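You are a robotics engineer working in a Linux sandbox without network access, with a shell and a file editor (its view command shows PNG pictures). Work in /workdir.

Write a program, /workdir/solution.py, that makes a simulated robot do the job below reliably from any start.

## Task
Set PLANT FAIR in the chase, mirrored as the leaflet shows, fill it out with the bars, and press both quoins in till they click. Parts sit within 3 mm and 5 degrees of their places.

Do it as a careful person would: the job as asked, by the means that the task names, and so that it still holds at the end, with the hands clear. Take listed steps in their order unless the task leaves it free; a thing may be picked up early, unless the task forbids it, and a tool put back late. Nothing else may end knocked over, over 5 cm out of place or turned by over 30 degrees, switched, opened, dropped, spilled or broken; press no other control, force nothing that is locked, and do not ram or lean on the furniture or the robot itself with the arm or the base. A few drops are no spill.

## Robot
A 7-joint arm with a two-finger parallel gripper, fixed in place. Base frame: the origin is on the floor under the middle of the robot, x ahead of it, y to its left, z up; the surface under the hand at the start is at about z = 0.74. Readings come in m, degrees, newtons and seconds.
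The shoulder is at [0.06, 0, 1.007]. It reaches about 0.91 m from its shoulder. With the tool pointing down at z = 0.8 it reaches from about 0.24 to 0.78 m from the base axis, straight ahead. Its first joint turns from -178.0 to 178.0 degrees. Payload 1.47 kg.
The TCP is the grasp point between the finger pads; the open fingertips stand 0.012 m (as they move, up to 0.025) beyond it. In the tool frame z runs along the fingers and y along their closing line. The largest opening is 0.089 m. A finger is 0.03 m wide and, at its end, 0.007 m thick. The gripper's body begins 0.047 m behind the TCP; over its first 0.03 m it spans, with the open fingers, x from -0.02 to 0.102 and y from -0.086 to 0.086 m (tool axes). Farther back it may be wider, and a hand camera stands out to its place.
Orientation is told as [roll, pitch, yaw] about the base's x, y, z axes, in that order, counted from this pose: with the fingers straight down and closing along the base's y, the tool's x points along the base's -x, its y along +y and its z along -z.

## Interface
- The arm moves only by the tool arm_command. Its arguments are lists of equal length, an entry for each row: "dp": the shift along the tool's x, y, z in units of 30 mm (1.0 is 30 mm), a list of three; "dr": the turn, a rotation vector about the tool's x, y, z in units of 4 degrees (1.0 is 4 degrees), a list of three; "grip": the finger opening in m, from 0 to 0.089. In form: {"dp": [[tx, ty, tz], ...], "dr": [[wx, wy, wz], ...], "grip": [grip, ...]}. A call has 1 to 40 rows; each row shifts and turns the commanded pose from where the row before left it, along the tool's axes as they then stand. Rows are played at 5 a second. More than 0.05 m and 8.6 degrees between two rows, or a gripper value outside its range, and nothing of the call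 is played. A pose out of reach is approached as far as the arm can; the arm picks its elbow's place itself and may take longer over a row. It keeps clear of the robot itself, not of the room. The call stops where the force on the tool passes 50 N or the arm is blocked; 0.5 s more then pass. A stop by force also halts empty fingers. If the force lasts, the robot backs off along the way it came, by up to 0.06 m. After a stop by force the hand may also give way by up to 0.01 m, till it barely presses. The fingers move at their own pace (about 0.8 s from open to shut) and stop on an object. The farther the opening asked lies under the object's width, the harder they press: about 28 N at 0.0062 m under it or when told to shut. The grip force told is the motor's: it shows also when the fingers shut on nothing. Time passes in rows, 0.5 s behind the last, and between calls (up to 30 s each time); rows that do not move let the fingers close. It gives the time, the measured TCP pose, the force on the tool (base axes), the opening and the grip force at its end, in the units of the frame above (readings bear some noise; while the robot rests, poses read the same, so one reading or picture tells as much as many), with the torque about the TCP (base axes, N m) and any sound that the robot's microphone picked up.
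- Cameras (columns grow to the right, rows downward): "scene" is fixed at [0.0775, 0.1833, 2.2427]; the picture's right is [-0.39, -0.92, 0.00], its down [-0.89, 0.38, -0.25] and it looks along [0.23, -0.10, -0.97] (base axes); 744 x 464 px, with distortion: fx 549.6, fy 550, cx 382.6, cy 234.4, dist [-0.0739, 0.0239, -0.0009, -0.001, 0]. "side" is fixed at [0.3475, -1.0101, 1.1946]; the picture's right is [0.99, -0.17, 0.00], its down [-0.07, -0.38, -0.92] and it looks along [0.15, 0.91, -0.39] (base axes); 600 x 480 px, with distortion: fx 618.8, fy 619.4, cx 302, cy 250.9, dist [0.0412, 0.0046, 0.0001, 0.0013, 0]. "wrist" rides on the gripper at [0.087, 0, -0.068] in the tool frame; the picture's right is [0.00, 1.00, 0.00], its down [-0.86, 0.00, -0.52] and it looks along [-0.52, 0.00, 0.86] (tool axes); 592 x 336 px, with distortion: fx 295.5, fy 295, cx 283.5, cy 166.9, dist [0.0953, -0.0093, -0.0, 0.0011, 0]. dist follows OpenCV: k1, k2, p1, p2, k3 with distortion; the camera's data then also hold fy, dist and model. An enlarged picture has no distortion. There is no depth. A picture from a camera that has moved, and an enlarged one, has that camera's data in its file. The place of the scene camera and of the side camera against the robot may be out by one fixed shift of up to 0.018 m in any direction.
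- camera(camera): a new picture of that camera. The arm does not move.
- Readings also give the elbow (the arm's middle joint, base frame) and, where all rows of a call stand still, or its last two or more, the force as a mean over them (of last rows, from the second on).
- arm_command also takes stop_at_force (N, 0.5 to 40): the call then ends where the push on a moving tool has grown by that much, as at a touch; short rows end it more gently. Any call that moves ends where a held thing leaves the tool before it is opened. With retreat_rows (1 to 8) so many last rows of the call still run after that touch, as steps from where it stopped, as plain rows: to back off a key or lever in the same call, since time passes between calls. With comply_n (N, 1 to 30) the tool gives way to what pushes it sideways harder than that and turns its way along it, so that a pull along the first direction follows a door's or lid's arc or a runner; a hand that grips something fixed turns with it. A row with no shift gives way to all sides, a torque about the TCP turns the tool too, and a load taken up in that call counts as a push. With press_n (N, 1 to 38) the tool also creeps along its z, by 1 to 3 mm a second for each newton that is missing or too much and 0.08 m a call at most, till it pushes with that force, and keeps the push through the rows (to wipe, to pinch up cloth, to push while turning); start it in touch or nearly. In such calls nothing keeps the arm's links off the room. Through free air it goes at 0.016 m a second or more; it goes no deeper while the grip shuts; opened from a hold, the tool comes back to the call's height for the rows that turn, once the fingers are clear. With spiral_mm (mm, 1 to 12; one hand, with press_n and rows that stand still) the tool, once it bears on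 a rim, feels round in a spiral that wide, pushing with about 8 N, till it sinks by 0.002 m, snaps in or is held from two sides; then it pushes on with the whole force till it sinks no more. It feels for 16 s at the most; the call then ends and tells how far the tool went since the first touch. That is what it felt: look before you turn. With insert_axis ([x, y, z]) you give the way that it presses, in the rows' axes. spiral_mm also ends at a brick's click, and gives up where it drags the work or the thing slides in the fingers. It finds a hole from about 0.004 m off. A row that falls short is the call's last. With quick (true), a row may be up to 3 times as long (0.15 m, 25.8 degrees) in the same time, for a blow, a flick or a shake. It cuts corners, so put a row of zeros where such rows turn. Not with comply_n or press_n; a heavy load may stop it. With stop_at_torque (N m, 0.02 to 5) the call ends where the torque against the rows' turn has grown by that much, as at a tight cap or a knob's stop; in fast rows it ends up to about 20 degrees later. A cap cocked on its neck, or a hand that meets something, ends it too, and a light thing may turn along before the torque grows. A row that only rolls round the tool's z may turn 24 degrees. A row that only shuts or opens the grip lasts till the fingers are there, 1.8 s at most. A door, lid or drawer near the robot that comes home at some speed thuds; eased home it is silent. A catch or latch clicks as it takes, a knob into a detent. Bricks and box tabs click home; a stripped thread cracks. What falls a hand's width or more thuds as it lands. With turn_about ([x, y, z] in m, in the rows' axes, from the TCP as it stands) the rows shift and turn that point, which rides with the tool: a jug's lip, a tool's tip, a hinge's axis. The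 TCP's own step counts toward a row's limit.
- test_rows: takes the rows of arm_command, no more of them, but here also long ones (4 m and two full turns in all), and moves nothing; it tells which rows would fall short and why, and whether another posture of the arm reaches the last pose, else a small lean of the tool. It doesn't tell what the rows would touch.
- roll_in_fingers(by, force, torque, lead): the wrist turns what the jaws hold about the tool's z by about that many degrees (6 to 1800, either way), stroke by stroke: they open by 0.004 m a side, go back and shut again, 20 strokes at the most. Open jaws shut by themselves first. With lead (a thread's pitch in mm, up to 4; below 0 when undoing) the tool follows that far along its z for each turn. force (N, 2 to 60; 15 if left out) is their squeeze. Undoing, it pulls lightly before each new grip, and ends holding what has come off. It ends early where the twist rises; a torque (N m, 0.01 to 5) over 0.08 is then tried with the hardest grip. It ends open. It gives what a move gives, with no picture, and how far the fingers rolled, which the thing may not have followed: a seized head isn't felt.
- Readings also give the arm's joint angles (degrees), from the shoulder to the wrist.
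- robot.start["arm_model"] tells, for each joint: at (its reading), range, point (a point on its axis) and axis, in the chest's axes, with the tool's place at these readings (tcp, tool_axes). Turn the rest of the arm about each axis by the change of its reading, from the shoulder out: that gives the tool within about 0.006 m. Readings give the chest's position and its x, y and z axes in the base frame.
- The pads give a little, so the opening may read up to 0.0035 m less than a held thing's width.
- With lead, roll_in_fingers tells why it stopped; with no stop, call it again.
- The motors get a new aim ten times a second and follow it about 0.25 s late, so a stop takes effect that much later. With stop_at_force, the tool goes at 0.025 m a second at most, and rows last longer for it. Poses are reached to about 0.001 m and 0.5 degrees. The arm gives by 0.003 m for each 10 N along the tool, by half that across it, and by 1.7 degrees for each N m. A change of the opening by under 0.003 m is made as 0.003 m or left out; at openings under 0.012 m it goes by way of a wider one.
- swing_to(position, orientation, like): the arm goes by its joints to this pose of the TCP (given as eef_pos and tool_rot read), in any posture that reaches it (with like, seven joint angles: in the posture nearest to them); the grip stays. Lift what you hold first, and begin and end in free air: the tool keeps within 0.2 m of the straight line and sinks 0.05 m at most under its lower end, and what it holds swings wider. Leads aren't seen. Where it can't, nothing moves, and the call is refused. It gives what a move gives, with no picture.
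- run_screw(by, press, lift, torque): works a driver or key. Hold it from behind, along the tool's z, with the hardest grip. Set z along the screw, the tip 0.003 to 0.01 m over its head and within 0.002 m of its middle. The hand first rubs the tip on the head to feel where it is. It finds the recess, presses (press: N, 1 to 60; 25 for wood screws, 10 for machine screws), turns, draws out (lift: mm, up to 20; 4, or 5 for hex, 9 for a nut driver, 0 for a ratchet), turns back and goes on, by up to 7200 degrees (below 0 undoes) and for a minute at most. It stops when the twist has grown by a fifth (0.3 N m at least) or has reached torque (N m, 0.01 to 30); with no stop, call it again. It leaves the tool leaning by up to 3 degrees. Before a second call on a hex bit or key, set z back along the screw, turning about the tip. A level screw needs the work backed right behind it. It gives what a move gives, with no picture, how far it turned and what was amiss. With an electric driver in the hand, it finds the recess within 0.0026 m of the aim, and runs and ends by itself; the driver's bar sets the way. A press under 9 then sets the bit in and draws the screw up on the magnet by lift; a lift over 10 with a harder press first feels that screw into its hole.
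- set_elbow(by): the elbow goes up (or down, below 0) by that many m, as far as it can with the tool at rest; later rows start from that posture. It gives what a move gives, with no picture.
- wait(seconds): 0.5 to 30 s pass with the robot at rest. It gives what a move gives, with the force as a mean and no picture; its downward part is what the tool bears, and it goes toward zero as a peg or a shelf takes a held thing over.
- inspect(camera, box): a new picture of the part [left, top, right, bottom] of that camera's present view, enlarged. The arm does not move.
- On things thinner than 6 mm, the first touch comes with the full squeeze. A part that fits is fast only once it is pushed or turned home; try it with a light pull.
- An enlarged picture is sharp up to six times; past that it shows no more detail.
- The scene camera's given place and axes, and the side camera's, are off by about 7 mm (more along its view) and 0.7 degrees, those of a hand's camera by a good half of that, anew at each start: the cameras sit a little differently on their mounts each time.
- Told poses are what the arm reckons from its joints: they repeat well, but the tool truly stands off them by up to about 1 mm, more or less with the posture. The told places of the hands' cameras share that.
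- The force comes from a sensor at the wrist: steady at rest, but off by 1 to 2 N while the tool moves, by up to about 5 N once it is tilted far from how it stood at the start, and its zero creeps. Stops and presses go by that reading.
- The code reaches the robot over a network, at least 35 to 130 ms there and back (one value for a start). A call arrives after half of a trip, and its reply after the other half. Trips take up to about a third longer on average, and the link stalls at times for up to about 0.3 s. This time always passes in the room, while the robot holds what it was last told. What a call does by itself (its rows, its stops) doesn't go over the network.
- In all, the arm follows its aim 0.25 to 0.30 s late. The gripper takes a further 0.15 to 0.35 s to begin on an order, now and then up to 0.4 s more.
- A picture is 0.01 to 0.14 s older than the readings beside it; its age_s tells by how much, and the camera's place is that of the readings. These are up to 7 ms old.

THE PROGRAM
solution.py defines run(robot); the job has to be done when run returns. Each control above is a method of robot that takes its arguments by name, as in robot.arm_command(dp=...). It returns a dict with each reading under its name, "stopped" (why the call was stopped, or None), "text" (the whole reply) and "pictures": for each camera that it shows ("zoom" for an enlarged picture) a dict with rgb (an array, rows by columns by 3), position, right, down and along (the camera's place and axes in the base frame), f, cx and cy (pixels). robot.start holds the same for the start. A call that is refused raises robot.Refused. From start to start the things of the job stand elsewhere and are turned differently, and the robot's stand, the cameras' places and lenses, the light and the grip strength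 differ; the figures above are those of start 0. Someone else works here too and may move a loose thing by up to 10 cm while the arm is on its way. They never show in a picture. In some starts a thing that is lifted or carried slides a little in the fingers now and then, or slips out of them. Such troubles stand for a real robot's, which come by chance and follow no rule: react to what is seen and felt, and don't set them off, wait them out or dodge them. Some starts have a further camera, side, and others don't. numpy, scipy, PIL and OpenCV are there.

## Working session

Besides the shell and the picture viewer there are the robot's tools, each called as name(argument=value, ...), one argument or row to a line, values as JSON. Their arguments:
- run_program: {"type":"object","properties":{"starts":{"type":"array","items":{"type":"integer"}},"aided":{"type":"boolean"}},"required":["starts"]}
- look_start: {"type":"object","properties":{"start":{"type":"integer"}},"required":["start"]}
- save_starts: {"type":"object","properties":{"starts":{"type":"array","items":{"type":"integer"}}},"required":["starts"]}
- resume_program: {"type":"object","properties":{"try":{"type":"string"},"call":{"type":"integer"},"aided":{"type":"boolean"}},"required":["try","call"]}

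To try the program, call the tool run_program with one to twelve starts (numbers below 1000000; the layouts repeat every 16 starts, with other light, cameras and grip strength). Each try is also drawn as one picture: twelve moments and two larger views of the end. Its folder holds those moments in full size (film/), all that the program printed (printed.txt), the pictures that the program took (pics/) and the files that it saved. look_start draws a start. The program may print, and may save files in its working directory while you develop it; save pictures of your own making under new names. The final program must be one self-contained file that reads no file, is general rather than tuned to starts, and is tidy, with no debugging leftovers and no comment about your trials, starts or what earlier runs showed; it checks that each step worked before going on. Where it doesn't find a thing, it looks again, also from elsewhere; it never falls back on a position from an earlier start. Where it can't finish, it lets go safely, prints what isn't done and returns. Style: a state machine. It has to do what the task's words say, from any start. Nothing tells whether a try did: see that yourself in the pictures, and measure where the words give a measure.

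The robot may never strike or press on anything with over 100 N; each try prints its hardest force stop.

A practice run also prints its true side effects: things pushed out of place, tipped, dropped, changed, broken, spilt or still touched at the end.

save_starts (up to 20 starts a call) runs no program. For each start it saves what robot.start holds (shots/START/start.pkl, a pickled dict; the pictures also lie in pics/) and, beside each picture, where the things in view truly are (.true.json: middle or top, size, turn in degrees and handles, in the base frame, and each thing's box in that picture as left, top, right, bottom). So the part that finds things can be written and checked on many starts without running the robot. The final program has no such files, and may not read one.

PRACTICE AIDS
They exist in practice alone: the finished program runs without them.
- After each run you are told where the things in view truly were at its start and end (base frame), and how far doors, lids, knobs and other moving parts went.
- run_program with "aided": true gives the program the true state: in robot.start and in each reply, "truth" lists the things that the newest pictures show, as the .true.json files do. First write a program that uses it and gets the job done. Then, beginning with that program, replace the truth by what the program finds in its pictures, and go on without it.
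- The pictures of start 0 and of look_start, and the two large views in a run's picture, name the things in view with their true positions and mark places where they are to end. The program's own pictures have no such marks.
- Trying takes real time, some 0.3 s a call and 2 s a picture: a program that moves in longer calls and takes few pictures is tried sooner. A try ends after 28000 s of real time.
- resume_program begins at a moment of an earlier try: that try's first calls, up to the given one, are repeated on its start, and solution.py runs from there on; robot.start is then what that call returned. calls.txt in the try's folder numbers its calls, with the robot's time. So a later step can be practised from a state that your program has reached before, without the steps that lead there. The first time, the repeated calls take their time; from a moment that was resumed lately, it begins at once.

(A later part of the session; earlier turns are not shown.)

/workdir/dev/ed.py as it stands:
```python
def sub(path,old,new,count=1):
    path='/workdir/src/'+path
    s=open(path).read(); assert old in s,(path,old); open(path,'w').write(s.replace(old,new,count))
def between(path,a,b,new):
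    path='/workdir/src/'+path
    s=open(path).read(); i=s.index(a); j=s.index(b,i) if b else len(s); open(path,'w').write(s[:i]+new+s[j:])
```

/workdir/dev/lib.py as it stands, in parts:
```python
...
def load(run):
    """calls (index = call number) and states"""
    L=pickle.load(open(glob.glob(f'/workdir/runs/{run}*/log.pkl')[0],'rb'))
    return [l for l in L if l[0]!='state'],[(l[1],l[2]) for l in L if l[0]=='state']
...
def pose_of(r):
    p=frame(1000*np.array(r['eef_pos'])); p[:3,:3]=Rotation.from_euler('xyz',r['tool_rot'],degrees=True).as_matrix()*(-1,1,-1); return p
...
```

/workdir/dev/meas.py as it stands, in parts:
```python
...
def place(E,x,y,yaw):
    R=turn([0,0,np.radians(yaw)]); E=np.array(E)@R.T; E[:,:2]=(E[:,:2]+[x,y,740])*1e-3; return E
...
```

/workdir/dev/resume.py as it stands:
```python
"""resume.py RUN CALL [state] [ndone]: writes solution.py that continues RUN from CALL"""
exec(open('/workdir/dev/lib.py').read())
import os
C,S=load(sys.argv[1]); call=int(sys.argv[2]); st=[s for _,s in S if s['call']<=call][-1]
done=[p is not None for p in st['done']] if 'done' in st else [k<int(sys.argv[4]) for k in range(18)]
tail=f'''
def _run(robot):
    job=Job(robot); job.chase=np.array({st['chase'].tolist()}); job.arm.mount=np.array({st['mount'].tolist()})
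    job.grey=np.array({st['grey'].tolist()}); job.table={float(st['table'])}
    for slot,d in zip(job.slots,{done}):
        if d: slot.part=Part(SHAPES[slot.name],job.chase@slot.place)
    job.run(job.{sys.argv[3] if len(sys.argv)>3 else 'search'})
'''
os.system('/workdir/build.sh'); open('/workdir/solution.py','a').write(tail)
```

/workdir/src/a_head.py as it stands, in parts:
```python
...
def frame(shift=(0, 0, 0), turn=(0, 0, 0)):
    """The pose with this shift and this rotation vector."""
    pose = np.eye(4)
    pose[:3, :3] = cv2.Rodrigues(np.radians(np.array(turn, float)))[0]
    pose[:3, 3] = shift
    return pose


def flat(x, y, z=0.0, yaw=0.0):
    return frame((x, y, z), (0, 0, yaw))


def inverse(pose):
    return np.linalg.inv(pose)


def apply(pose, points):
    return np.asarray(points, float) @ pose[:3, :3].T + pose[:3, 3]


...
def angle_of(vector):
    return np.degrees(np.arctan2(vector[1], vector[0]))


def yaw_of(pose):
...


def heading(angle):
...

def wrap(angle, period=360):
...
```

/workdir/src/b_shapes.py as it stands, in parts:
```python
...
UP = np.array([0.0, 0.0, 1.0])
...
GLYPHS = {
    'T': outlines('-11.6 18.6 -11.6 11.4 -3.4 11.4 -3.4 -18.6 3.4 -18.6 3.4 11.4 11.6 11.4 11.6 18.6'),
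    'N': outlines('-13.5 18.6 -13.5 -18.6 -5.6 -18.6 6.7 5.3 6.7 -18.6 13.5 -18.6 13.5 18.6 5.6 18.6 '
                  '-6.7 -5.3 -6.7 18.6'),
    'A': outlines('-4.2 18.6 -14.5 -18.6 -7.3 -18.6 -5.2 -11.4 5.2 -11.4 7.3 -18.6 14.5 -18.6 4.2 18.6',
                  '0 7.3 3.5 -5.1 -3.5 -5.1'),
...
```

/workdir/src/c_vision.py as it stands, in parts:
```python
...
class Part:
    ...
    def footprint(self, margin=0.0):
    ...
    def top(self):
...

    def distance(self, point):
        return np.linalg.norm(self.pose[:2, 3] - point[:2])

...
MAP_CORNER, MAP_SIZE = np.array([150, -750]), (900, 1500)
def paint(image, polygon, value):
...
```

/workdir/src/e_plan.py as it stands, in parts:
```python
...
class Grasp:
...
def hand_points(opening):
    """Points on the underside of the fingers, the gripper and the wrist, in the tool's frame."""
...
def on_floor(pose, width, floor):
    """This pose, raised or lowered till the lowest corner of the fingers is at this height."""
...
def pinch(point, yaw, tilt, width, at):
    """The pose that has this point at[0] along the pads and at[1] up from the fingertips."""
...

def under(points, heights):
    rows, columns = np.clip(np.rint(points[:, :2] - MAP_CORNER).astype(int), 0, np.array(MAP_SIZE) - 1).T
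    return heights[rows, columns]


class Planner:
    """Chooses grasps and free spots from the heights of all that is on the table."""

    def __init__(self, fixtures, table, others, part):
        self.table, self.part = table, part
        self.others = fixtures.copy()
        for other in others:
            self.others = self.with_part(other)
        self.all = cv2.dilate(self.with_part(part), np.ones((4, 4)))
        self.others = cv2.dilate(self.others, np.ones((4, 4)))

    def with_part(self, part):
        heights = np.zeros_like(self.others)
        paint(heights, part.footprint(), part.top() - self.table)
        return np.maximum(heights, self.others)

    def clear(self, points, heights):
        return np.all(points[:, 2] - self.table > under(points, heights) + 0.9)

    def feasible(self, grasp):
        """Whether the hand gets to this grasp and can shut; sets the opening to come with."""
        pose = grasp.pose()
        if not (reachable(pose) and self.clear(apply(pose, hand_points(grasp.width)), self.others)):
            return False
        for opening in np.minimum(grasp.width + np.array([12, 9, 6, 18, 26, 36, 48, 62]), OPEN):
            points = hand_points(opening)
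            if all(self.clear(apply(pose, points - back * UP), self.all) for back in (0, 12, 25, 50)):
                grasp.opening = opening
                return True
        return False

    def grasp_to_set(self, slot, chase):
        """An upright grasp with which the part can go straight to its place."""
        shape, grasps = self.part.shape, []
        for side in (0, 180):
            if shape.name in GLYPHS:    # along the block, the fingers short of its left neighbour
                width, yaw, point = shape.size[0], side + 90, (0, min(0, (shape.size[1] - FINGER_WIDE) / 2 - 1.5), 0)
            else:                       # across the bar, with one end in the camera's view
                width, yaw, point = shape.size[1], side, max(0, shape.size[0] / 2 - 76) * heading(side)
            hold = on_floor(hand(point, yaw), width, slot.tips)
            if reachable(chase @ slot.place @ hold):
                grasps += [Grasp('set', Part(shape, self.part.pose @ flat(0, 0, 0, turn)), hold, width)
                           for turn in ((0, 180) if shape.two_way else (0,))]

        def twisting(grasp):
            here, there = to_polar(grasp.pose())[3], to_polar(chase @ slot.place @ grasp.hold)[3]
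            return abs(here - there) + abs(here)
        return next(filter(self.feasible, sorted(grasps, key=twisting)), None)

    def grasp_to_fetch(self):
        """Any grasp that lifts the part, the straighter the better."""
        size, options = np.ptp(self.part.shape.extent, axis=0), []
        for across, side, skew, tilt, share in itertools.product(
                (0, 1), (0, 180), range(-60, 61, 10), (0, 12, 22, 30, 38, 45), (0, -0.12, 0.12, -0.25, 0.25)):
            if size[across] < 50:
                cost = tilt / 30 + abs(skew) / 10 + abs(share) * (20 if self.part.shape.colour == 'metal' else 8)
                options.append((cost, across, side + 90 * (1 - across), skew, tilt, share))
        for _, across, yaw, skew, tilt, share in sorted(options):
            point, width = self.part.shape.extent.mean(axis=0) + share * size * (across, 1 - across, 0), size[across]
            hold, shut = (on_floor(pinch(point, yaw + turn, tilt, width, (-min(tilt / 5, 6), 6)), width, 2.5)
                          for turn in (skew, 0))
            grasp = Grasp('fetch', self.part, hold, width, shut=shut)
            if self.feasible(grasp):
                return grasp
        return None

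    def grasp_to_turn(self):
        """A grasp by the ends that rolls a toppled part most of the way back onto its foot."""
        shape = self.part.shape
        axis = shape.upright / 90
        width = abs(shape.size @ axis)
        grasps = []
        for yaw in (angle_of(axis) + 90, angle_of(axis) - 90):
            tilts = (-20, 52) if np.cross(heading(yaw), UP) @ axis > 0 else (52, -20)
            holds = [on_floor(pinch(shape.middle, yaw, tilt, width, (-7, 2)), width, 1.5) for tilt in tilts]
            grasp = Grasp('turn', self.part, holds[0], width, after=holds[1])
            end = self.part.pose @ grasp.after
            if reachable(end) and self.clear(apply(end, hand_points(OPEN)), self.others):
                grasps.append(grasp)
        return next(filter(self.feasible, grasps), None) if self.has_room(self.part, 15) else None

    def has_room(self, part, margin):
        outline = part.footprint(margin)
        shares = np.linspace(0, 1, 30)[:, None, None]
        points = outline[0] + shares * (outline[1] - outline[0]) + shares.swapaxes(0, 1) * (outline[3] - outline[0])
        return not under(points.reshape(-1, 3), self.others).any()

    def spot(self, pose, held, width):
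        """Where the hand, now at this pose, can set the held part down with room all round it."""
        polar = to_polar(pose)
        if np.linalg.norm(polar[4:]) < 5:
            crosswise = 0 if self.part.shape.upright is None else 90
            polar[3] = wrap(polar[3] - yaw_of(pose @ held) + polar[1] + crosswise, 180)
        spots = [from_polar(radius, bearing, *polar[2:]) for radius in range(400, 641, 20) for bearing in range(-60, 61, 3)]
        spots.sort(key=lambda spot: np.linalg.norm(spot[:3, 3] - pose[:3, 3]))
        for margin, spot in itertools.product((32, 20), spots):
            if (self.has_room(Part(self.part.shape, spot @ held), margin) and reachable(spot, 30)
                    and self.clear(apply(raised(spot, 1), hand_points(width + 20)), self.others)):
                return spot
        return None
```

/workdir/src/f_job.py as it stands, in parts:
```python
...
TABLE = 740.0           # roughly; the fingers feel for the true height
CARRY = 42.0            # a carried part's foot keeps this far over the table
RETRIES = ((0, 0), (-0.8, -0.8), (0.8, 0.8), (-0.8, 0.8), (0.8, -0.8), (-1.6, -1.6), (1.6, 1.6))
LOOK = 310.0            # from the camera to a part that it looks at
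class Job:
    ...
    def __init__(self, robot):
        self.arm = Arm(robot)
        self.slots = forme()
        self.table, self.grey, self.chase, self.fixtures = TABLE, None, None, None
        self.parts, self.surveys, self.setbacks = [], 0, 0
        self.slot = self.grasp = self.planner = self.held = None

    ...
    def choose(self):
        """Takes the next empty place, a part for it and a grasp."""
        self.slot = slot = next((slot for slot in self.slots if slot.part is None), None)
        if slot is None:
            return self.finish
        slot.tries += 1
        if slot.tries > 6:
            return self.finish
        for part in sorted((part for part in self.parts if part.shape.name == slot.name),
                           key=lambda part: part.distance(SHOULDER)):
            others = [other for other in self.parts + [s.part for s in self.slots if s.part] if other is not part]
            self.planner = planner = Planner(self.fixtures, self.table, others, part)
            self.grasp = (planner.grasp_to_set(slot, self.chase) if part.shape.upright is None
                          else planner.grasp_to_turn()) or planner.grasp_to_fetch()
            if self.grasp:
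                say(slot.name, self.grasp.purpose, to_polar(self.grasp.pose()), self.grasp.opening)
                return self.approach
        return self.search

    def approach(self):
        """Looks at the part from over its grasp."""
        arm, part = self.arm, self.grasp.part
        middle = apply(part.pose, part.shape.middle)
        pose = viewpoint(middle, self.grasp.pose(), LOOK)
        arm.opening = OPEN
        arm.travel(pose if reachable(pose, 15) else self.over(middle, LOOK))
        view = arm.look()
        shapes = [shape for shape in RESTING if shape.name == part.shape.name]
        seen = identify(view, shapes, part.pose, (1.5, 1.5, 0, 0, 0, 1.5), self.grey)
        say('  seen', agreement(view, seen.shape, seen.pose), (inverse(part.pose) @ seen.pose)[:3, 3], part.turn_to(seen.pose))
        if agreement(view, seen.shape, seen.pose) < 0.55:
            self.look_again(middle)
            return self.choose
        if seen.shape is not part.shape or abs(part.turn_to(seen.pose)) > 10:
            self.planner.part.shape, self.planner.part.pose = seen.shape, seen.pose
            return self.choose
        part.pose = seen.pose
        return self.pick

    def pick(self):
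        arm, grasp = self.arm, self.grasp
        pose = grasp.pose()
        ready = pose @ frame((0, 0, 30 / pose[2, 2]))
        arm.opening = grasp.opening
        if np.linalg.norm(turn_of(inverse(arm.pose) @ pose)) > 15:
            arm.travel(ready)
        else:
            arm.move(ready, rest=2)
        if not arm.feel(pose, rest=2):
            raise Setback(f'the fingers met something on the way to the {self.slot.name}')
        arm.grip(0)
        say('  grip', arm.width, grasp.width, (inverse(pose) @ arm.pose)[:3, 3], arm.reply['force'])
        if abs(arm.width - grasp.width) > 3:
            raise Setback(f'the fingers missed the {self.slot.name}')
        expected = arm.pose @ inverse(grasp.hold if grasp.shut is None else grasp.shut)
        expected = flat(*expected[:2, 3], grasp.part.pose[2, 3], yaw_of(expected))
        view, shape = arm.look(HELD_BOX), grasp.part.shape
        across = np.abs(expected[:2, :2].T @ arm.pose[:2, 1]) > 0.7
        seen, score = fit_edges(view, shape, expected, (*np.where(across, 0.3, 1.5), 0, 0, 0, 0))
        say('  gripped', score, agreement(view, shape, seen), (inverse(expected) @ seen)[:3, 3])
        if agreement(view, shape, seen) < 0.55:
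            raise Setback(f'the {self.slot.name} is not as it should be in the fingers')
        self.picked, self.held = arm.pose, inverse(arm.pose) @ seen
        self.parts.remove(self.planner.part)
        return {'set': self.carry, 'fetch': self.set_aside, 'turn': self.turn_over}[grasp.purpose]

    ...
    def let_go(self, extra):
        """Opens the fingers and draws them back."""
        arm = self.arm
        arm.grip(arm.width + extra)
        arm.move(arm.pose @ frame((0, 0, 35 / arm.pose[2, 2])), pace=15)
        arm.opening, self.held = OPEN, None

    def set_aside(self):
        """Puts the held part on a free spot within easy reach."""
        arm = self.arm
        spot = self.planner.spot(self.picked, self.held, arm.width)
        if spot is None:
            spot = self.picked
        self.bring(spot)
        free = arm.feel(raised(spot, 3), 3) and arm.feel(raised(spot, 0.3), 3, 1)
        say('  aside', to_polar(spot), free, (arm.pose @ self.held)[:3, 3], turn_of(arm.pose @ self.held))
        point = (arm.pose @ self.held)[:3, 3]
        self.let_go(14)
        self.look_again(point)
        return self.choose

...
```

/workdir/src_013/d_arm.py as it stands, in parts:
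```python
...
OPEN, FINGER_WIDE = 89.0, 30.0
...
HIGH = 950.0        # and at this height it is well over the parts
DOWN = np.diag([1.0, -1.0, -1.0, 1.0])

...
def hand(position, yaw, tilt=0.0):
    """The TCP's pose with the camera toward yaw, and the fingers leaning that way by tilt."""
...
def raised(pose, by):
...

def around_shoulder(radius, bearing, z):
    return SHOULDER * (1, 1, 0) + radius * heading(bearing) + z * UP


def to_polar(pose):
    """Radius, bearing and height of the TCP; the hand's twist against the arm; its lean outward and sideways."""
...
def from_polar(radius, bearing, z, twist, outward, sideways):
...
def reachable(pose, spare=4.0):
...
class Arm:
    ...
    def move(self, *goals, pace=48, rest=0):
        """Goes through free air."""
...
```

```bash
cd /workdir && cat runs/016*/trace.txt | cut -c1-170
```

```text
# search call 0 t 0 q [-32.0, 20.1, 26.5, 90.0, -8.4, 72.4, -4.3]
stock 3 ['E', 'long quoi', 'short quo']
# choose call 24 t 679.8 q [-42.1, -36.0, 0.2, 133.5, -0.1, 69.2, 0.0]
long quoin turn [593.94 -26.64 761.71  38.5  -15.65 -12.45] 89.0
  seen 0.75 [0.06 0.39 0.  ] 0.23
  grip 80.2 78.8 [ 0.51 -0.14 -0.17] [0.5, -0.1, -0.3]
  gripped 0.62 0.89 [0.09 0.55 0.  ]
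  turned False [ 1.47  0.16 -0.65]
  again [('long quoin', True)]
# choose call 42 t 711.7 q [-27.4, -6.8, 0.0, 113.8, 0.2, 51.9, -0.4]
long quoin set [584.82 -27.33 772.35 -50.57   0.     0.  ] 27.8
  seen 0.94 [-0.19 -0.52  0.  ] -0.29
  grip 16.0 15.8 [-0.87  0.2  -0.25] [0.7, 0.1, 0.8]
  gripped 0.63 0.87 [-1.28  0.01  0.  ]
  chase [(0.41, array([ 0.42, -0.04]), -0.19)]
  held 0.63 0.69 0.64 [ 0.49  0.23 -2.82] [-0.    3.94  0.  ] 16.0
  held 0.63 0.69 0.64 [ 0.62  0.26 -2.98] [0.   3.87 0.  ] 16.0
  down False 10.89 [ 0.08 -0.01 14.09] [-0.   -0.3  -0.15] [0.5, 0.1, -1.1]
  down True 10.89 [-1.12 -0.39 11.4 ] [ 0.    0.2  -0.15] [0.7, 0.0, -1.1]
  at [-1.12 -0.39 11.4 ] [ 0.    0.2  -0.15] [0.7, 0.0, -1.1] False
  check 0.85 0.97 [-0.62 -0.    0.  ] 0.18
  touch 22.2 [0.2, -0.2, 0.2]
   !! heard snap
  press 20.6 [-4.8, -0.3, 14.2] snap
# choose call 65 t 749.3 q [-2.6, 11.8, 1.4, 128.1, -0.8, 39.8, 89.5]
short quoin fetch [716.29 -27.23 767.78 127.06   0.     0.  ] 33.0
  seen 0.76 [-0.24  0.39  0.  ] 0.41
  grip 20.9 21.0 [ 0.19 -0.73 -0.12] [0.3, 0.6, 0.3]
  gripped 0.61 0.85 [-0.43  0.31  0.  ]
  aside [640.   -27.   767.9  -90.     0.08   0.06] True [ 633.44 -291.28  740.83] [   0.41   -0.45 -117.3 ]
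  again [('short quoin', False)]
# choose call 86 t 791.6 q [-25.5, 4.9, -1.5, 100.3, 0.5, 54.2, -0.5]
short quoin fetch [640.27 -26.87 767.78 -90.04   0.     0.  ] 33.0
  seen 0.75 [0.25 0.14 0.  ] -1.07
  grip 21.3 21.0 [0.65 0.2  0.18] [0.5, 0.2, 0.6]
  gripped 0.6 0.94 [-0.87 -0.42  0.  ]
  aside [640.   -27.   767.6  -90.     0.09  -0.3 ] True [ 633.57 -290.95  741.2 ] [  -0.    0. -117.]
  again [('short quoin', False)]
# choose call 104 t 822.2 q [-27.8, 4.6, 1.1, 100.7, -0.4, 53.7, 0.3]
short quoin fetch [640.93 -26.9  767.78 -90.38   0.     0.  ] 33.0
  seen 0.71 [0.13 0.06 0.  ] -0.68
  grip 21.3 21.0 [0.14 0.48 0.08] [-0.1, 0.1, -0.2]
  gripped 0.6 0.95 [-0.13 -0.01  0.  ]
  aside [640.  -27.  767.7 -90.   -0.2   0.1] True [ 632.94 -291.08  740.8 ] [  -0.1    -0.06 -116.7 ]
  again [('short quoin', False)]
# choose call 122 t 854.5 q [-28.3, 4.5, 1.6, 100.9, -0.5, 53.7, 0.3]
short quoin fetch [639.29 -26.93 767.78 -89.94   0.     0.  ] 33.0
  seen 0.76 [0.14 1.46 0.  ] -0.63
  grip 21.3 21.0 [-0.21 -0.12  0.28] [-0.2, 0.1, -0.4]
  gripped 0.62 0.96 [ 0.11 -0.16  0.  ]
  aside [640.  -27.  767.5 -90.   -0.1   0. ] True [ 632.32 -291.6   740.81] [   0.13   -0.2  -116.9 ]
  again [('short quoin', False)]
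# choose call 140 t 884.4 q [-26.9, 4.7, -0.3, 100.5, 0.6, 54.0, -0.7]
short quoin fetch [639.04 -27.01 767.78 -90.04   0.     0.  ] 33.0
  seen 0.78 [0.21 1.49 0.  ] -0.9
  grip 21.3 21.0 [-0.07 -0.29  0.68] [0.2, 0.0, -0.2]
  gripped 0.61 0.95 [-0.03 -0.17  0.  ]
  aside [640.  -27.  767.1 -90.   -0.1   0. ] True [ 632.87 -291.98  740.99] [  -0.33    0.08 -117.1 ]
  again [('short quoin', False)]
# choose call 158 t 914.2 q [-26.1, 4.8, -0.9, 100.6, 0.0, 53.7, 0.0]
short quoin fetch [639.22 -26.98 767.78 -90.37   0.     0.  ] 33.0
  seen 0.78 [0.15 1.59 0.  ] -0.84
  grip 20.9 21.0 [-0.34  0.3   0.08] [0.1, 0.1, 0.2]
  gripped 0.6 0.95 [ 0.35 -0.02  0.  ]
  aside [640.  -27.  767.7 -90.   -0.   -0.1] True [ 631.83 -291.4   740.19] [   0.34    0.35 -116.7 ]
  again [('short quoin', False)]
# choose call 176 t 943.6 q [-29.0, 4.3, 2.0, 101.2, -0.2, 53.4, 0.0]
# finish call 176 t 943.6 q [-29.0, 4.3, 2.0, 101.2, -0.2, 53.4, 0.0]
```

```bash
cd /workdir && cat > /tmp/e1.py <<'EOF'
exec(open('/workdir/dev/ed.py').read())
between('e_plan.py','def under(',None,'''class Planner:
    """Chooses grasps and free spots for a slot's part from the heights of all else on the table."""

    def __init__(self, fixtures, table, others, slot, chase):
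        self.table, self.slot, self.place = table, slot, chase @ slot.place
        heights = np.zeros_like(fixtures)
        for other in sorted(others, key=Part.top):
            paint(heights, other.footprint(), other.top() - table)
        self.heights = cv2.dilate(np.maximum(heights, fixtures), np.ones((4, 4)))

    def under(self, points):
        rows, columns = np.clip(np.rint(points[:, :2] - MAP_CORNER).astype(int), 0, np.array(MAP_SIZE) - 1).T
        return self.heights[rows, columns]

    def clear(self, points):
        return np.all(points[:, 2] - self.table > self.under(points) + 0.9)

    def feasible(self, grasp):
        """Whether the hand gets to this grasp and can shut; sets the opening to come with."""
        pose = grasp.pose()
        if not (reachable(pose) and self.clear(apply(pose, hand_points(grasp.width)))):
            return False
        for opening in np.minimum(grasp.width + np.array([12, 9, 6, 18, 26, 36, 48, 62]), OPEN):
            points = np.concatenate([apply(pose, hand_points(opening) - back * UP) for back in (0, 12, 25, 50)])
            if self.clear(points) and not grasp.part.covers(points, 2).any():
                grasp.opening = opening
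                return True
        return False

    def next_grasp(self, part):
        return self.grasp_to_set(part) if part.shape.upright is None else self.grasp_to_turn(part)

    def grasp_to_set(self, part):
        """An upright grasp with which the part can go straight to its place."""
        shape, grasps = part.shape, []
        for side in (0, 180):
            if shape.name in GLYPHS:    # along the block, the fingers short of its left neighbour
                width, yaw, point = shape.size[0], side + 90, (0, min(0, (shape.size[1] - FINGER_WIDE) / 2 - 1.5), 0)
            else:                       # across the bar, with one end in the camera's view
                width, yaw, point = shape.size[1], side, max(0, shape.size[0] / 2 - 76) * heading(side)
            hold = on_floor(hand(point, yaw), width, self.slot.tips)
            if reachable(self.place @ hold):
                grasps += [Grasp('set', Part(shape, part.pose @ flat(0, 0, 0, turn)), hold, width)
                           for turn in ((0, 180) if shape.two_way else (0,))]

        def twisting(grasp):
            here, there = to_polar(grasp.pose())[3], to_polar(self.place @ grasp.hold)[3]
            return abs(here - there) + abs(here)
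        return next(filter(self.feasible, sorted(grasps, key=twisting)), None)

    def grasp_to_fetch(self, part):
        """Any grasp that lifts the part, the straighter the better."""
        middle, size, options = part.shape.extent.mean(axis=0), np.ptp(part.shape.extent, axis=0), []
        for across, side, skew, tilt, share in itertools.product(
                (0, 1), (0, 180), range(-60, 61, 10), (0, 12, 22, 30, 38, 45), (0, -0.12, 0.12, -0.25, 0.25)):
            if size[across] < 50:
                cost = tilt / 30 + abs(skew) / 10 + abs(share) * (20 if part.shape.colour == 'metal' else 8)
                options.append((cost, across, side + 90 * (1 - across), skew, tilt, share))
        for _, across, yaw, skew, tilt, share in sorted(options):
            point, width = middle + share * size * (across, 1 - across, 0), size[across]
            hold, shut = (on_floor(pinch(point, yaw + turn, tilt, width, (-min(tilt / 5, 6), 6)), width, 2.5)
                          for turn in (skew, 0))
            grasp = Grasp('fetch', part, hold, width, shut=shut)
            if self.feasible(grasp):
                return grasp
        return None

    def grasp_to_turn(self, part):
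        """A grasp by the ends that rolls a toppled part most of the way back onto its foot."""
        shape = part.shape
        axis = shape.upright / 90
        width = abs(shape.size @ axis)
        grasps = []
        for yaw in (angle_of(axis) + 90, angle_of(axis) - 90):
            tilts = (-20, 52) if np.cross(heading(yaw), UP) @ axis > 0 else (52, -20)
            holds = [on_floor(pinch(shape.middle, yaw, tilt, width, (-7, 2)), width, 1.5) for tilt in tilts]
            grasp = Grasp('turn', part, holds[0], width, after=holds[1])
            end = part.pose @ grasp.after
            if reachable(end) and self.clear(apply(end, hand_points(OPEN))):
                grasps.append(grasp)
        return next(filter(self.feasible, grasps), None) if self.has_room(part, 15) else None

    def has_room(self, part, margin):
        outline = part.footprint(margin)
        shares = np.linspace(0, 1, 30)[:, None, None]
        points = outline[0] + shares * (outline[1] - outline[0]) + shares.swapaxes(0, 1) * (outline[3] - outline[0])
        return not self.under(points.reshape(-1, 3)).any()

    def spot(self, pose, shape, held, width):
        """Where the hand, which held the part on the table at this pose, can set it down for its next grasp."""
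        polar = to_polar(pose)
        squared = polar[3] - yaw_of(pose @ held) + polar[1]
        twists = [polar[3]] if np.linalg.norm(polar[4:]) > 5 else wrap(squared + np.arange(0, 360, 90))
        options = sorted(itertools.product(range(400, 641, 20), range(-60, 61, 3), twists), key=lambda option: (
            np.linalg.norm(around_shoulder(*option[:2], polar[2]) - pose[:3, 3]) + abs(option[2] - polar[3]) / 2))
        for choosy, margin in itertools.product((True, False), (32, 20)):
            for radius, bearing, twist in options:
                spot = from_polar(radius, bearing, polar[2], twist, *polar[4:])
                part = Part(shape, spot @ held)
                if (self.has_room(part, margin) and reachable(spot, 30) and self.clear(apply(raised(spot, 1), hand_points(
                        width + 20))) and (not choosy or self.next_grasp(part))):
                    return spot
        return pose
''')
sub('c_vision.py','''    def distance(self, point):
''','''    def covers(self, points, margin):
        """Which of these points lie in it or under it."""
        local, (low, high) = apply(inverse(self.pose), points), self.shape.extent
        return np.all(local < high + margin, axis=1) & np.all(local[:, :2] > low[:2] - margin, axis=1)

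    def distance(self, point):
''')
sub('f_job.py','''            self.planner = planner = Planner(self.fixtures, self.table, others, part)
            self.grasp = (planner.grasp_to_set(slot, self.chase) if part.shape.upright is None
                          else planner.grasp_to_turn()) or planner.grasp_to_fetch()
''','''            self.part, self.planner = part, Planner(self.fixtures, self.table, others, slot, self.chase)
            self.grasp = self.planner.next_grasp(part) or self.planner.grasp_to_fetch(part)
''')
sub('f_job.py',"self.planner.part.shape, self.planner.part.pose =","self.part.shape, self.part.pose =")
sub('f_job.py',"self.parts.remove(self.planner.part)","self.parts.remove(self.part)")
sub('f_job.py',"self.slot = self.grasp = self.planner = self.held = None","self.slot = self.part = self.grasp = self.planner = self.held = None")
sub('f_job.py',"""        spot = self.planner.spot(self.picked, self.held, arm.width)
        if spot is None:
            spot = self.picked
""","""        spot = self.planner.spot(self.picked, self.part.shape, self.held, arm.width)
""")
EOF
python3 /tmp/e1.py; python3 dev/resume.py 013 402 search 16
```

```text
1242 solution.py
```

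resume_program(
  try="013_start1",
  call=402,
)

```text
start 1: the program ran to its end; ended at 811 s after 104 calls; force stops 0; side effects: none; picture: runs/017_start1/film.png
truly, at the start (base frame, m): long metal bar middle [0.382, -0.039, 0.749], turned 67.0 degrees; short metal bar middle [0.552, -0.53, 0.749], turned 84.0 degrees; red reglet middle [0.501, -0.178, 0.749], turned -12.0 degrees; short wooden bar middle [0.701, -0.213, 0.749], turned -128.0 degrees; long wooden bar middle [0.742, -0.353, 0.749], turned -92.0 degrees; wood type t block middle [0.347, 0.147, 0.752], turned 77.0 degrees; wood type n block middle [0.441, 0.303, 0.752], turned -77.0 degrees; wood type a block middle [0.74, 0.046, 0.752], turned 39.0 degrees; wood type l block middle [0.531, 0.34, 0.752], turned -109.0 degrees; wood type p block middle [0.435, 0.411, 0.752], turned -8.0 degrees; flower ornament middle [0.783, 0.363, 0.752], turned -158.0 degrees; wood type r block middle [0.376, 0.332, 0.752], turned -150.0 degrees; wood type i block middle [0.52, 0.204, 0.752], turned -80.0 degrees; wood type a block middle [0.568, 0.503, 0.752], turned -136.0 degrees; wood type f block middle [0.597, 0.22, 0.752], turned 134.0 degrees; flower ornament middle [0.438, 0.121, 0.752], turned -67.0 degrees
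truly, at the end (base frame, m): long metal bar middle [0.663, -0.01, 0.757], turned 90.0 degrees; short metal bar middle [0.593, 0.07, 0.757], turned 180.0 degrees; red reglet middle [0.602, -0.013, 0.757], turned 90.0 degrees; short wooden bar middle [0.593, -0.094, 0.757], turned 0.0 degrees; long wooden bar middle [0.544, -0.013, 0.757], turned -90.0 degrees; wood type t block middle [0.629, 0.044, 0.76], turned -90.0 degrees; wood type n block middle [0.629, 0.015, 0.76], turned -90.0 degrees; wood type a block middle [0.629, -0.017, 0.76], turned -90.0 degrees; wood type l block middle [0.629, -0.045, 0.76], turned -90.0 degrees; wood type p block middle [0.629, -0.07, 0.76], turned -90.0 degrees; flower ornament middle [0.574, -0.074, 0.76], turned 90.0 degrees; wood type r block middle [0.574, 0.022, 0.76], turned -90.0 degrees; wood type i block middle [0.574, 0.001, 0.76], turned -90.0 degrees; wood type a block middle [0.574, -0.023, 0.76], turned -90.0 degrees; wood type f block middle [0.574, -0.052, 0.76], turned -90.0 degrees; flower ornament middle [0.574, 0.047, 0.76], turned -90.0 degrees
Setback: a pose is out of reach
Setback: a pose is out of reach
Setback: a pose is out of reach
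Setback: a pose is out of reach
Setback: a pose is out of reach
Setback: a pose is out of reach
Setback: a pose is out of reach
Setback: a pose is out of reach
```

```bash
cd /workdir && cat runs/017*/trace.txt | cut -c1-400 | tail -32 | head -22; cat > /tmp/t.py <<'EOF'
exec(open('/workdir/dev/lib.py').read())
C,S=load('017')
for n in range(84,98):
    k,a,r=C[n]
    if k!='inspect': print(n,k,len(a.get('dp',[])),to_polar(pose_of(r)),r['joint angles'],r['stopped'])
EOF
python3 /tmp/t.py
```

```text
short quoin fetch [716.35 -27.26 767.78 126.88   0.     0.  ] 33.0
  seen 0.83 [-0.01  0.03  0.  ] 0.91
  grip 21.3 21.0 [ 0.48 -0.09 -0.32] [0.5, 0.3, 0.0]
  gripped 0.55 0.8 [-0.59  0.4   0.  ]
  aside [620.  -27.  768.1  90.    0.    0. ] True [ 609.46 -280.91  740.48] [-0.21 -0.25 63.  ]
  again [('short quoin', False)]
# choose call 83 t 784.6 q [-26.3, -0.2, -0.8, 106.4, 0.2, 53.2, -0.2]
short quoin turn [630.48 -27.05 767.78   0.15 -20.    -0.05] 64.8
  seen 0.77 [ 0.16 -0.11  0.  ] 0.05
   !! out of reach, approached as far as the arm can row 5 (row 5: the arm is stretched; short by 0.009 m and 1.0 degrees)
SETBACK a pose is out of reach
# recover call 90 t 793.6 q [-26.6, 74.3, -1.7, 24.0, 1.6, 100.8, -0.5]
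   !! out of reach, approached as far as the arm can row 1 (row 1: the arm is stretched; short by 0.006 m and 0.0 degrees)
SETBACK a pose is out of reach
# recover call 92 t 796.4 q [-26.7, 73.3, -1.4, 25.4, 1.3, 100.3, -0.4]
   !! out of reach, approached as far as the arm can row 1 (row 1: the arm is stretched; short by 0.005 m and 0.0 degrees)
SETBACK a pose is out of reach
# recover call 94 t 799.3 q [-26.7, 73.4, -1.4, 24.9, 1.3, 100.6, -0.4]
   !! out of reach, approached as far as the arm can row 1 (row 1: the arm is stretched; short by 0.005 m and 0.0 degrees)
SETBACK a pose is out of reach
# recover call 96 t 801.8 q [-26.7, 73.3, -1.4, 24.6, 1.3, 101.1, -0.4]
   !! out of reach, approached as far as the arm can row 1 (row 1: the arm is stretched; short by 0.005 m and 0.0 degrees)
84 arm_command 4 [ 560.51  -27.07 1074.7     0.17   -0.1     0.2 ] [-26.3, 17.4, -1.0, 77.1, 0.5, 85.7, -0.4] None
85 swing_to 0 [560.3  -27.12 954.9    0.22  -0.1    0.2 ] [-26.0, 18.0, -1.4, 95.9, 0.7, 66.3, -0.6] None
86 arm_command 6 [560.15 -27.   956.2    0.04  21.    -0.27] [-25.3, 4.8, -1.6, 120.7, -0.3, 33.6, 0.2] None
88 arm_command 4 [559.52 -26.99 956.9    0.09   0.2   -0.1 ] [-25.4, 17.5, -1.7, 96.3, 0.4, 66.0, -0.3] None
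89 swing_to 0 [579.97 -27.06 950.1    0.16   0.1   -0.1 ] [-25.5, 21.9, -1.8, 91.2, 0.6, 66.8, -0.5] None
90 arm_command 7 [637.83 -27.   805.8    0.1  -19.    -0.03] [-26.6, 74.3, -1.7, 24.0, 1.6, 100.8, -0.5] None
91 arm_command 5 [637.61 -27.   805.4    0.1  -19.    -0.03] [-26.6, 74.3, -1.7, 24.0, 1.6, 100.8, -0.4] None
92 arm_command 4 [637.61 -27.   807.6    0.1  -19.    -0.03] [-26.7, 73.3, -1.4, 25.4, 1.3, 100.3, -0.4] None
93 arm_command 5 [637.61 -27.   807.5    0.1  -19.    -0.03] [-26.7, 73.3, -1.4, 25.4, 1.3, 100.3, -0.4] None
94 arm_command 4 [637.74 -26.99 809.7    0.09 -18.9   -0.03] [-26.7, 73.4, -1.4, 24.9, 1.3, 100.6, -0.4] None
95 arm_command 5 [637.65 -26.99 809.5    0.09 -19.    -0.03] [-26.7, 73.4, -1.4, 24.9, 1.3, 100.7, -0.4] None
96 arm_command 4 [637.48 -27.   813.     0.1  -18.9   -0.03] [-26.7, 73.3, -1.4, 24.6, 1.3, 101.1, -0.4] None
97 arm_command 5 [637.48 -27.   812.7    0.1  -18.9   -0.03] [-26.7, 73.3, -1.4, 24.6, 1.3, 101.1, -0.4] None
```

```bash
cd /workdir && cat > /tmp/e1.py <<'EOF'
exec(open('/workdir/dev/ed.py').read())
sub('e_plan.py',"if not (reachable(pose) and self.clear(apply(pose, hand_points(grasp.width)))):","if not (usable(pose) and self.clear(apply(pose, hand_points(grasp.width)))):")
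sub('e_plan.py',"if reachable(end) and self.clear","if usable(end) and self.clear")
sub('e_plan.py',"            if reachable(self.place @ hold):","            if usable(self.place @ hold):")
sub('e_plan.py',"class Planner:",'''def usable(pose):
    """Whether the arm reaches a grasp, the way to it, and the way up."""
    return all(map(reachable, (pose, drawn_back(pose), raised(pose, CARRY))))


class Planner:''')
sub('d_arm.py',"def around_shoulder(",'''def drawn_back(pose):
    """Back along the fingers, till they are over the parts."""
    return pose @ frame((0, 0, 32 / pose[2, 2]))


def around_shoulder(''')
sub('f_job.py',"CARRY = 42.0            # a carried part's foot keeps this far over the table\n","")
sub('d_arm.py',"DOWN = np.diag","CARRY = 42.0        # a carried part's foot keeps this far over the table\nDOWN = np.diag")
sub('f_job.py',"        ready = pose @ frame((0, 0, 30 / pose[2, 2]))\n","        ready = drawn_back(pose)\n")
sub('f_job.py',"arm.move(arm.pose @ frame((0, 0, 35 / arm.pose[2, 2])), pace=15)","arm.move(drawn_back(arm.pose), pace=15)")
EOF
python3 /tmp/e1.py; ./build.sh
```

```text
1252 solution.py
```

run_program(
  starts=[16,18,19,20],
)

```text
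start 16: the program ran to its end; ended at 933 s after 543 calls; force stops 0; side effects: none; picture: runs/018_start16/film.png
truly, at the start (base frame, m): long metal bar middle [0.545, -0.35, 0.749], turned -1.0 degrees; short metal bar middle [0.587, -0.246, 0.749], turned 172.0 degrees; red reglet middle [0.62, -0.501, 0.749], turned 144.0 degrees; short wooden bar middle [0.414, -0.071, 0.749], turned 154.0 degrees; long wooden bar middle [0.527, -0.405, 0.749], turned -172.0 degrees; wood type t block middle [0.535, 0.392, 0.752], turned -163.0 degrees; wood type n block middle [0.576, 0.177, 0.752], turned 23.0 degrees; wood type a block middle [0.813, 0.383, 0.752], turned 9.0 degrees; wood type l block middle [0.332, 0.356, 0.752], turned 100.0 degrees; wood type p block middle [0.734, 0.501, 0.752], turned -91.0 degrees; flower ornament middle [0.763, -0.101, 0.752], turned -131.0 degrees; wood type r block middle [0.361, 0.163, 0.752], turned 140.0 degrees; wood type i block middle [0.622, 0.303, 0.752], turned -169.0 degrees; wood type a block middle [0.368, 0.032, 0.752], turned 54.0 degrees; wood type f block middle [0.508, 0.303, 0.752], turned -143.0 degrees; flower ornament middle [0.797, 0.299, 0.752], turned -85.0 degrees
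truly, at the end (base frame, m): long metal bar middle [0.663, -0.01, 0.757], turned 90.0 degrees; short metal bar middle [0.593, 0.07, 0.757], turned 180.0 degrees; red reglet middle [0.602, -0.013, 0.757], turned -90.0 degrees; short wooden bar middle [0.592, -0.093, 0.757], turned -180.0 degrees; long wooden bar middle [0.545, -0.014, 0.757], turned -90.0 degrees; wood type t block middle [0.629, 0.044, 0.76], turned -90.0 degrees; wood type n block middle [0.629, 0.015, 0.76], turned 90.0 degrees; wood type a block middle [0.574, -0.023, 0.76], turned -90.0 degrees; wood type l block middle [0.629, -0.045, 0.76], turned -90.0 degrees; wood type p block middle [0.629, -0.07, 0.76], turned -90.0 degrees; flower ornament middle [0.574, 0.047, 0.76], turned -90.0 degrees; wood type r block middle [0.574, 0.022, 0.76], turned -90.0 degrees; wood type i block middle [0.574, 0.001, 0.76], turned 90.0 degrees; wood type a block middle [0.629, -0.017, 0.76], turned -90.0 degrees; wood type f block middle [0.574, -0.051, 0.76], turned -90.0 degrees; flower ornament middle [0.574, -0.074, 0.76], turned -90.0 degrees
The forme is set and locked.

start 18: the program ran to its end; ended at 893 s after 557 calls; force stops 0; side effects: none; picture: runs/018_start18/film.png
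truly, at the start (base frame, m): long metal bar middle [0.6, -0.58, 0.749], turned -25.0 degrees; short metal bar middle [0.771, -0.447, 0.749], turned 159.0 degrees; red reglet middle [0.622, -0.423, 0.749], turned -4.0 degrees; short wooden bar middle [0.442, -0.256, 0.749], turned 1.0 degrees; long wooden bar middle [0.42, -0.36, 0.749], turned -165.0 degrees; wood type t block middle [0.526, 0.257, 0.752], turned -22.0 degrees; wood type n block middle [0.506, 0.132, 0.752], turned 135.0 degrees; wood type a block middle [0.623, 0.469, 0.752], turned 1.0 degrees; wood type l block middle [0.449, -0.173, 0.752], turned -94.0 degrees; wood type p block middle [0.369, 0.121, 0.752], turned 9.0 degrees; flower ornament middle [0.342, 0.23, 0.752], turned 160.0 degrees; wood type r block middle [0.685, 0.206, 0.752], turned 147.0 degrees; wood type i block middle [0.711, 0.291, 0.752], turned -68.0 degrees; wood type a block middle [0.46, -0.065, 0.752], turned 116.0 degrees; wood type f block middle [0.59, 0.347, 0.752], turned -87.0 degrees; flower ornament middle [0.615, 0.166, 0.752], turned -11.0 degrees
truly, at the end (base frame, m): long metal bar middle [0.663, -0.061, 0.757], turned 90.0 degrees; short metal bar middle [0.593, 0.02, 0.757], turned 180.0 degrees; red reglet middle [0.602, -0.064, 0.757], turned 90.0 degrees; short wooden bar middle [0.593, -0.144, 0.757], turned 0.0 degrees; long wooden bar middle [0.545, -0.064, 0.757], turned -90.0 degrees; wood type t block middle [0.629, -0.006, 0.76], turned -90.0 degrees; wood type n block middle [0.629, -0.035, 0.76], turned 90.0 degrees; wood type a block middle [0.574, -0.073, 0.76], turned -90.0 degrees; wood type l block middle [0.629, -0.095, 0.76], turned -90.0 degrees; wood type p block middle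 [0.629, -0.121, 0.76], turned -90.0 degrees; flower ornament middle [0.574, -0.003, 0.76], turned 90.0 degrees; wood type r block middle [0.574, -0.028, 0.76], turned -90.0 degrees; wood type i block middle [0.574, -0.049, 0.76], turned -90.0 degrees; wood type a block middle [0.629, -0.067, 0.76], turned -90.0 degrees; wood type f block middle [0.574, -0.101, 0.76], turned -90.0 degrees; flower ornament middle [0.574, -0.124, 0.76], turned -90.0 degrees
Setback: stopped in row 7: the held thing left the tool; the commanded pose is now the measured one
The forme is set and locked.

start 19: the program ran to its end; ended at 1110 s after 676 calls; force stops 0; side effects: none; picture: runs/018_start19/film.png
truly, at the start (base frame, m): long metal bar middle [0.436, -0.225, 0.749], turned -14.0 degrees; short metal bar middle [0.581, -0.143, 0.749], turned 0.0 degrees; red reglet middle [0.578, -0.402, 0.749], turned -33.0 degrees; short wooden bar middle [0.517, -0.089, 0.749], turned 17.0 degrees; long wooden bar middle [0.617, -0.19, 0.749], turned 2.0 degrees; wood type t block middle [0.717, 0.512, 0.752], turned -6.0 degrees; wood type n block middle [0.6, 0.513, 0.752], turned 73.0 degrees; wood type a block middle [0.498, 0.48, 0.752], turned 158.0 degrees; wood type l block middle [0.431, 0.155, 0.752], turned 83.0 degrees; wood type p block middle [0.782, 0.252, 0.752], turned 47.0 degrees; flower ornament middle [0.755, 0.318, 0.752], turned 40.0 degrees; wood type r block middle [0.39, 0.543, 0.752], turned -8.0 degrees; wood type i block middle [0.6, 0.398, 0.752], turned 36.0 degrees; wood type a block middle [0.426, 0.224, 0.752], turned -75.0 degrees; wood type f block middle [0.774, 0.086, 0.752], turned -8.0 degrees; flower ornament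 middle [0.58, 0.317, 0.752], turned 35.0 degrees
truly, at the end (base frame, m): long metal bar middle [0.663, 0.09, 0.757], turned 90.0 degrees; short metal bar middle [0.592, 0.17, 0.757], turned 0.0 degrees; red reglet middle [0.602, 0.087, 0.757], turned 90.0 degrees; short wooden bar middle [0.593, 0.007, 0.757], turned 0.0 degrees; long wooden bar middle [0.544, 0.087, 0.757], turned 90.0 degrees; wood type t block middle [0.629, 0.144, 0.76], turned -90.0 degrees; wood type n block middle [0.629, 0.115, 0.76], turned 90.0 degrees; wood type a block middle [0.574, 0.077, 0.76], turned -90.0 degrees; wood type l block middle [0.629, 0.055, 0.76], turned -90.0 degrees; wood type p block middle [0.629, 0.03, 0.76], turned -90.0 degrees; flower ornament middle [0.574, 0.026, 0.76], turned 90.0 degrees; wood type r block middle [0.574, 0.122, 0.76], turned -90.0 degrees; wood type i block middle [0.574, 0.101, 0.76], turned 90.0 degrees; wood type a block middle [0.629, 0.083, 0.76], turned -90.0 degrees; wood type f block middle [0.574, 0.049, 0.76], turned -90.0 degrees; flower ornament middle [0.574, 0.147, 0.76], turned 90.0 degrees
Setback: stopped in row 4: the held thing left the tool; the commanded pose is now the measured one
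Setback: stopped in row 11: the held thing left the tool; the commanded pose is now the measured one
The forme is set and locked.

start 20: the program ran to its end; ended at 577 s after 356 calls; force stops 0; side effects: none; picture: runs/018_start20/film.png
truly, at the start (base frame, m): long metal bar middle [0.507, -0.452, 0.749], turned -75.0 degrees; short metal bar middle [0.641, -0.253, 0.749], turned -86.0 degrees; red reglet middle [0.61, -0.467, 0.749], turned -59.0 degrees; short wooden bar middle [0.529, -0.24, 0.749], turned -112.0 degrees; long wooden bar middle [0.412, -0.222, 0.749], turned 90.0 degrees; wood type t block middle [0.432, 0.039, 0.752], turned 111.0 degrees; wood type n block middle [0.389, 0.325, 0.752], turned -81.0 degrees; wood type a block middle [0.533, 0.394, 0.752], turned -33.0 degrees; wood type l block middle [0.705, 0.292, 0.752], turned 103.0 degrees; wood type p block middle [0.696, 0.502, 0.752], turned -126.0 degrees; flower ornament middle [0.738, 0.354, 0.752], turned -32.0 degrees; wood type r block middle [0.646, 0.37, 0.752], turned 117.0 degrees; wood type i block middle [0.559, 0.213, 0.752], turned -146.0 degrees; wood type a block middle [0.413, -0.101, 0.752], turned -156.0 degrees; wood type f block middle [0.79, 0.283, 0.752], turned -95.0 degrees; flower ornament middle [0.621, 0.2, 0.752], turned -81.0 degrees
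truly, at the end (base frame, m): long metal bar middle [0.663, -0.011, 0.757], turned -90.0 degrees; short metal bar middle [0.593, 0.07, 0.757], turned 0.0 degrees; red reglet middle [0.61, -0.467, 0.749], turned -59.0 degrees; short wooden bar middle [0.529, -0.24, 0.749], turned -112.0 degrees; long wooden bar middle [0.412, -0.222, 0.749], turned 90.0 degrees; wood type t block middle [0.629, 0.044, 0.76], turned -90.0 degrees; wood type n block middle [0.629, 0.015, 0.76], turned -90.0 degrees; wood type a block middle [0.546, 0.316, 0.752], turned -57.0 degrees; wood type l block middle [0.705, 0.292, 0.752], turned 103.0 degrees; wood type p block middle [0.696, 0.502, 0.752], turned -126.0 degrees; flower ornament middle [0.738, 0.354, 0.752], turned -32.0 degrees; wood type r block middle [0.646, 0.37, 0.752], turned 117.0 degrees; wood type i block middle [0.559, 0.213, 0.752], turned -146.0 degrees; wood type a block middle [0.628, -0.025, 0.76], turned -93.0 degrees; wood type f block middle [0.79, 0.283, 0.752], turned -95.0 degrees; flower ornament middle [0.621, 0.2, 0.752], turned -81.0 degrees
Setback: stopped in row 15: the held thing left the tool; the commanded pose is now the measured one
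Setback: stopped in row 19: the held thing left the tool; the commanded pose is now the measured one
Not done: A, L, P, reglet, flower, R, I, A, F, flower, long wooden bar, short wooden bar, long quoin, short quoin
```

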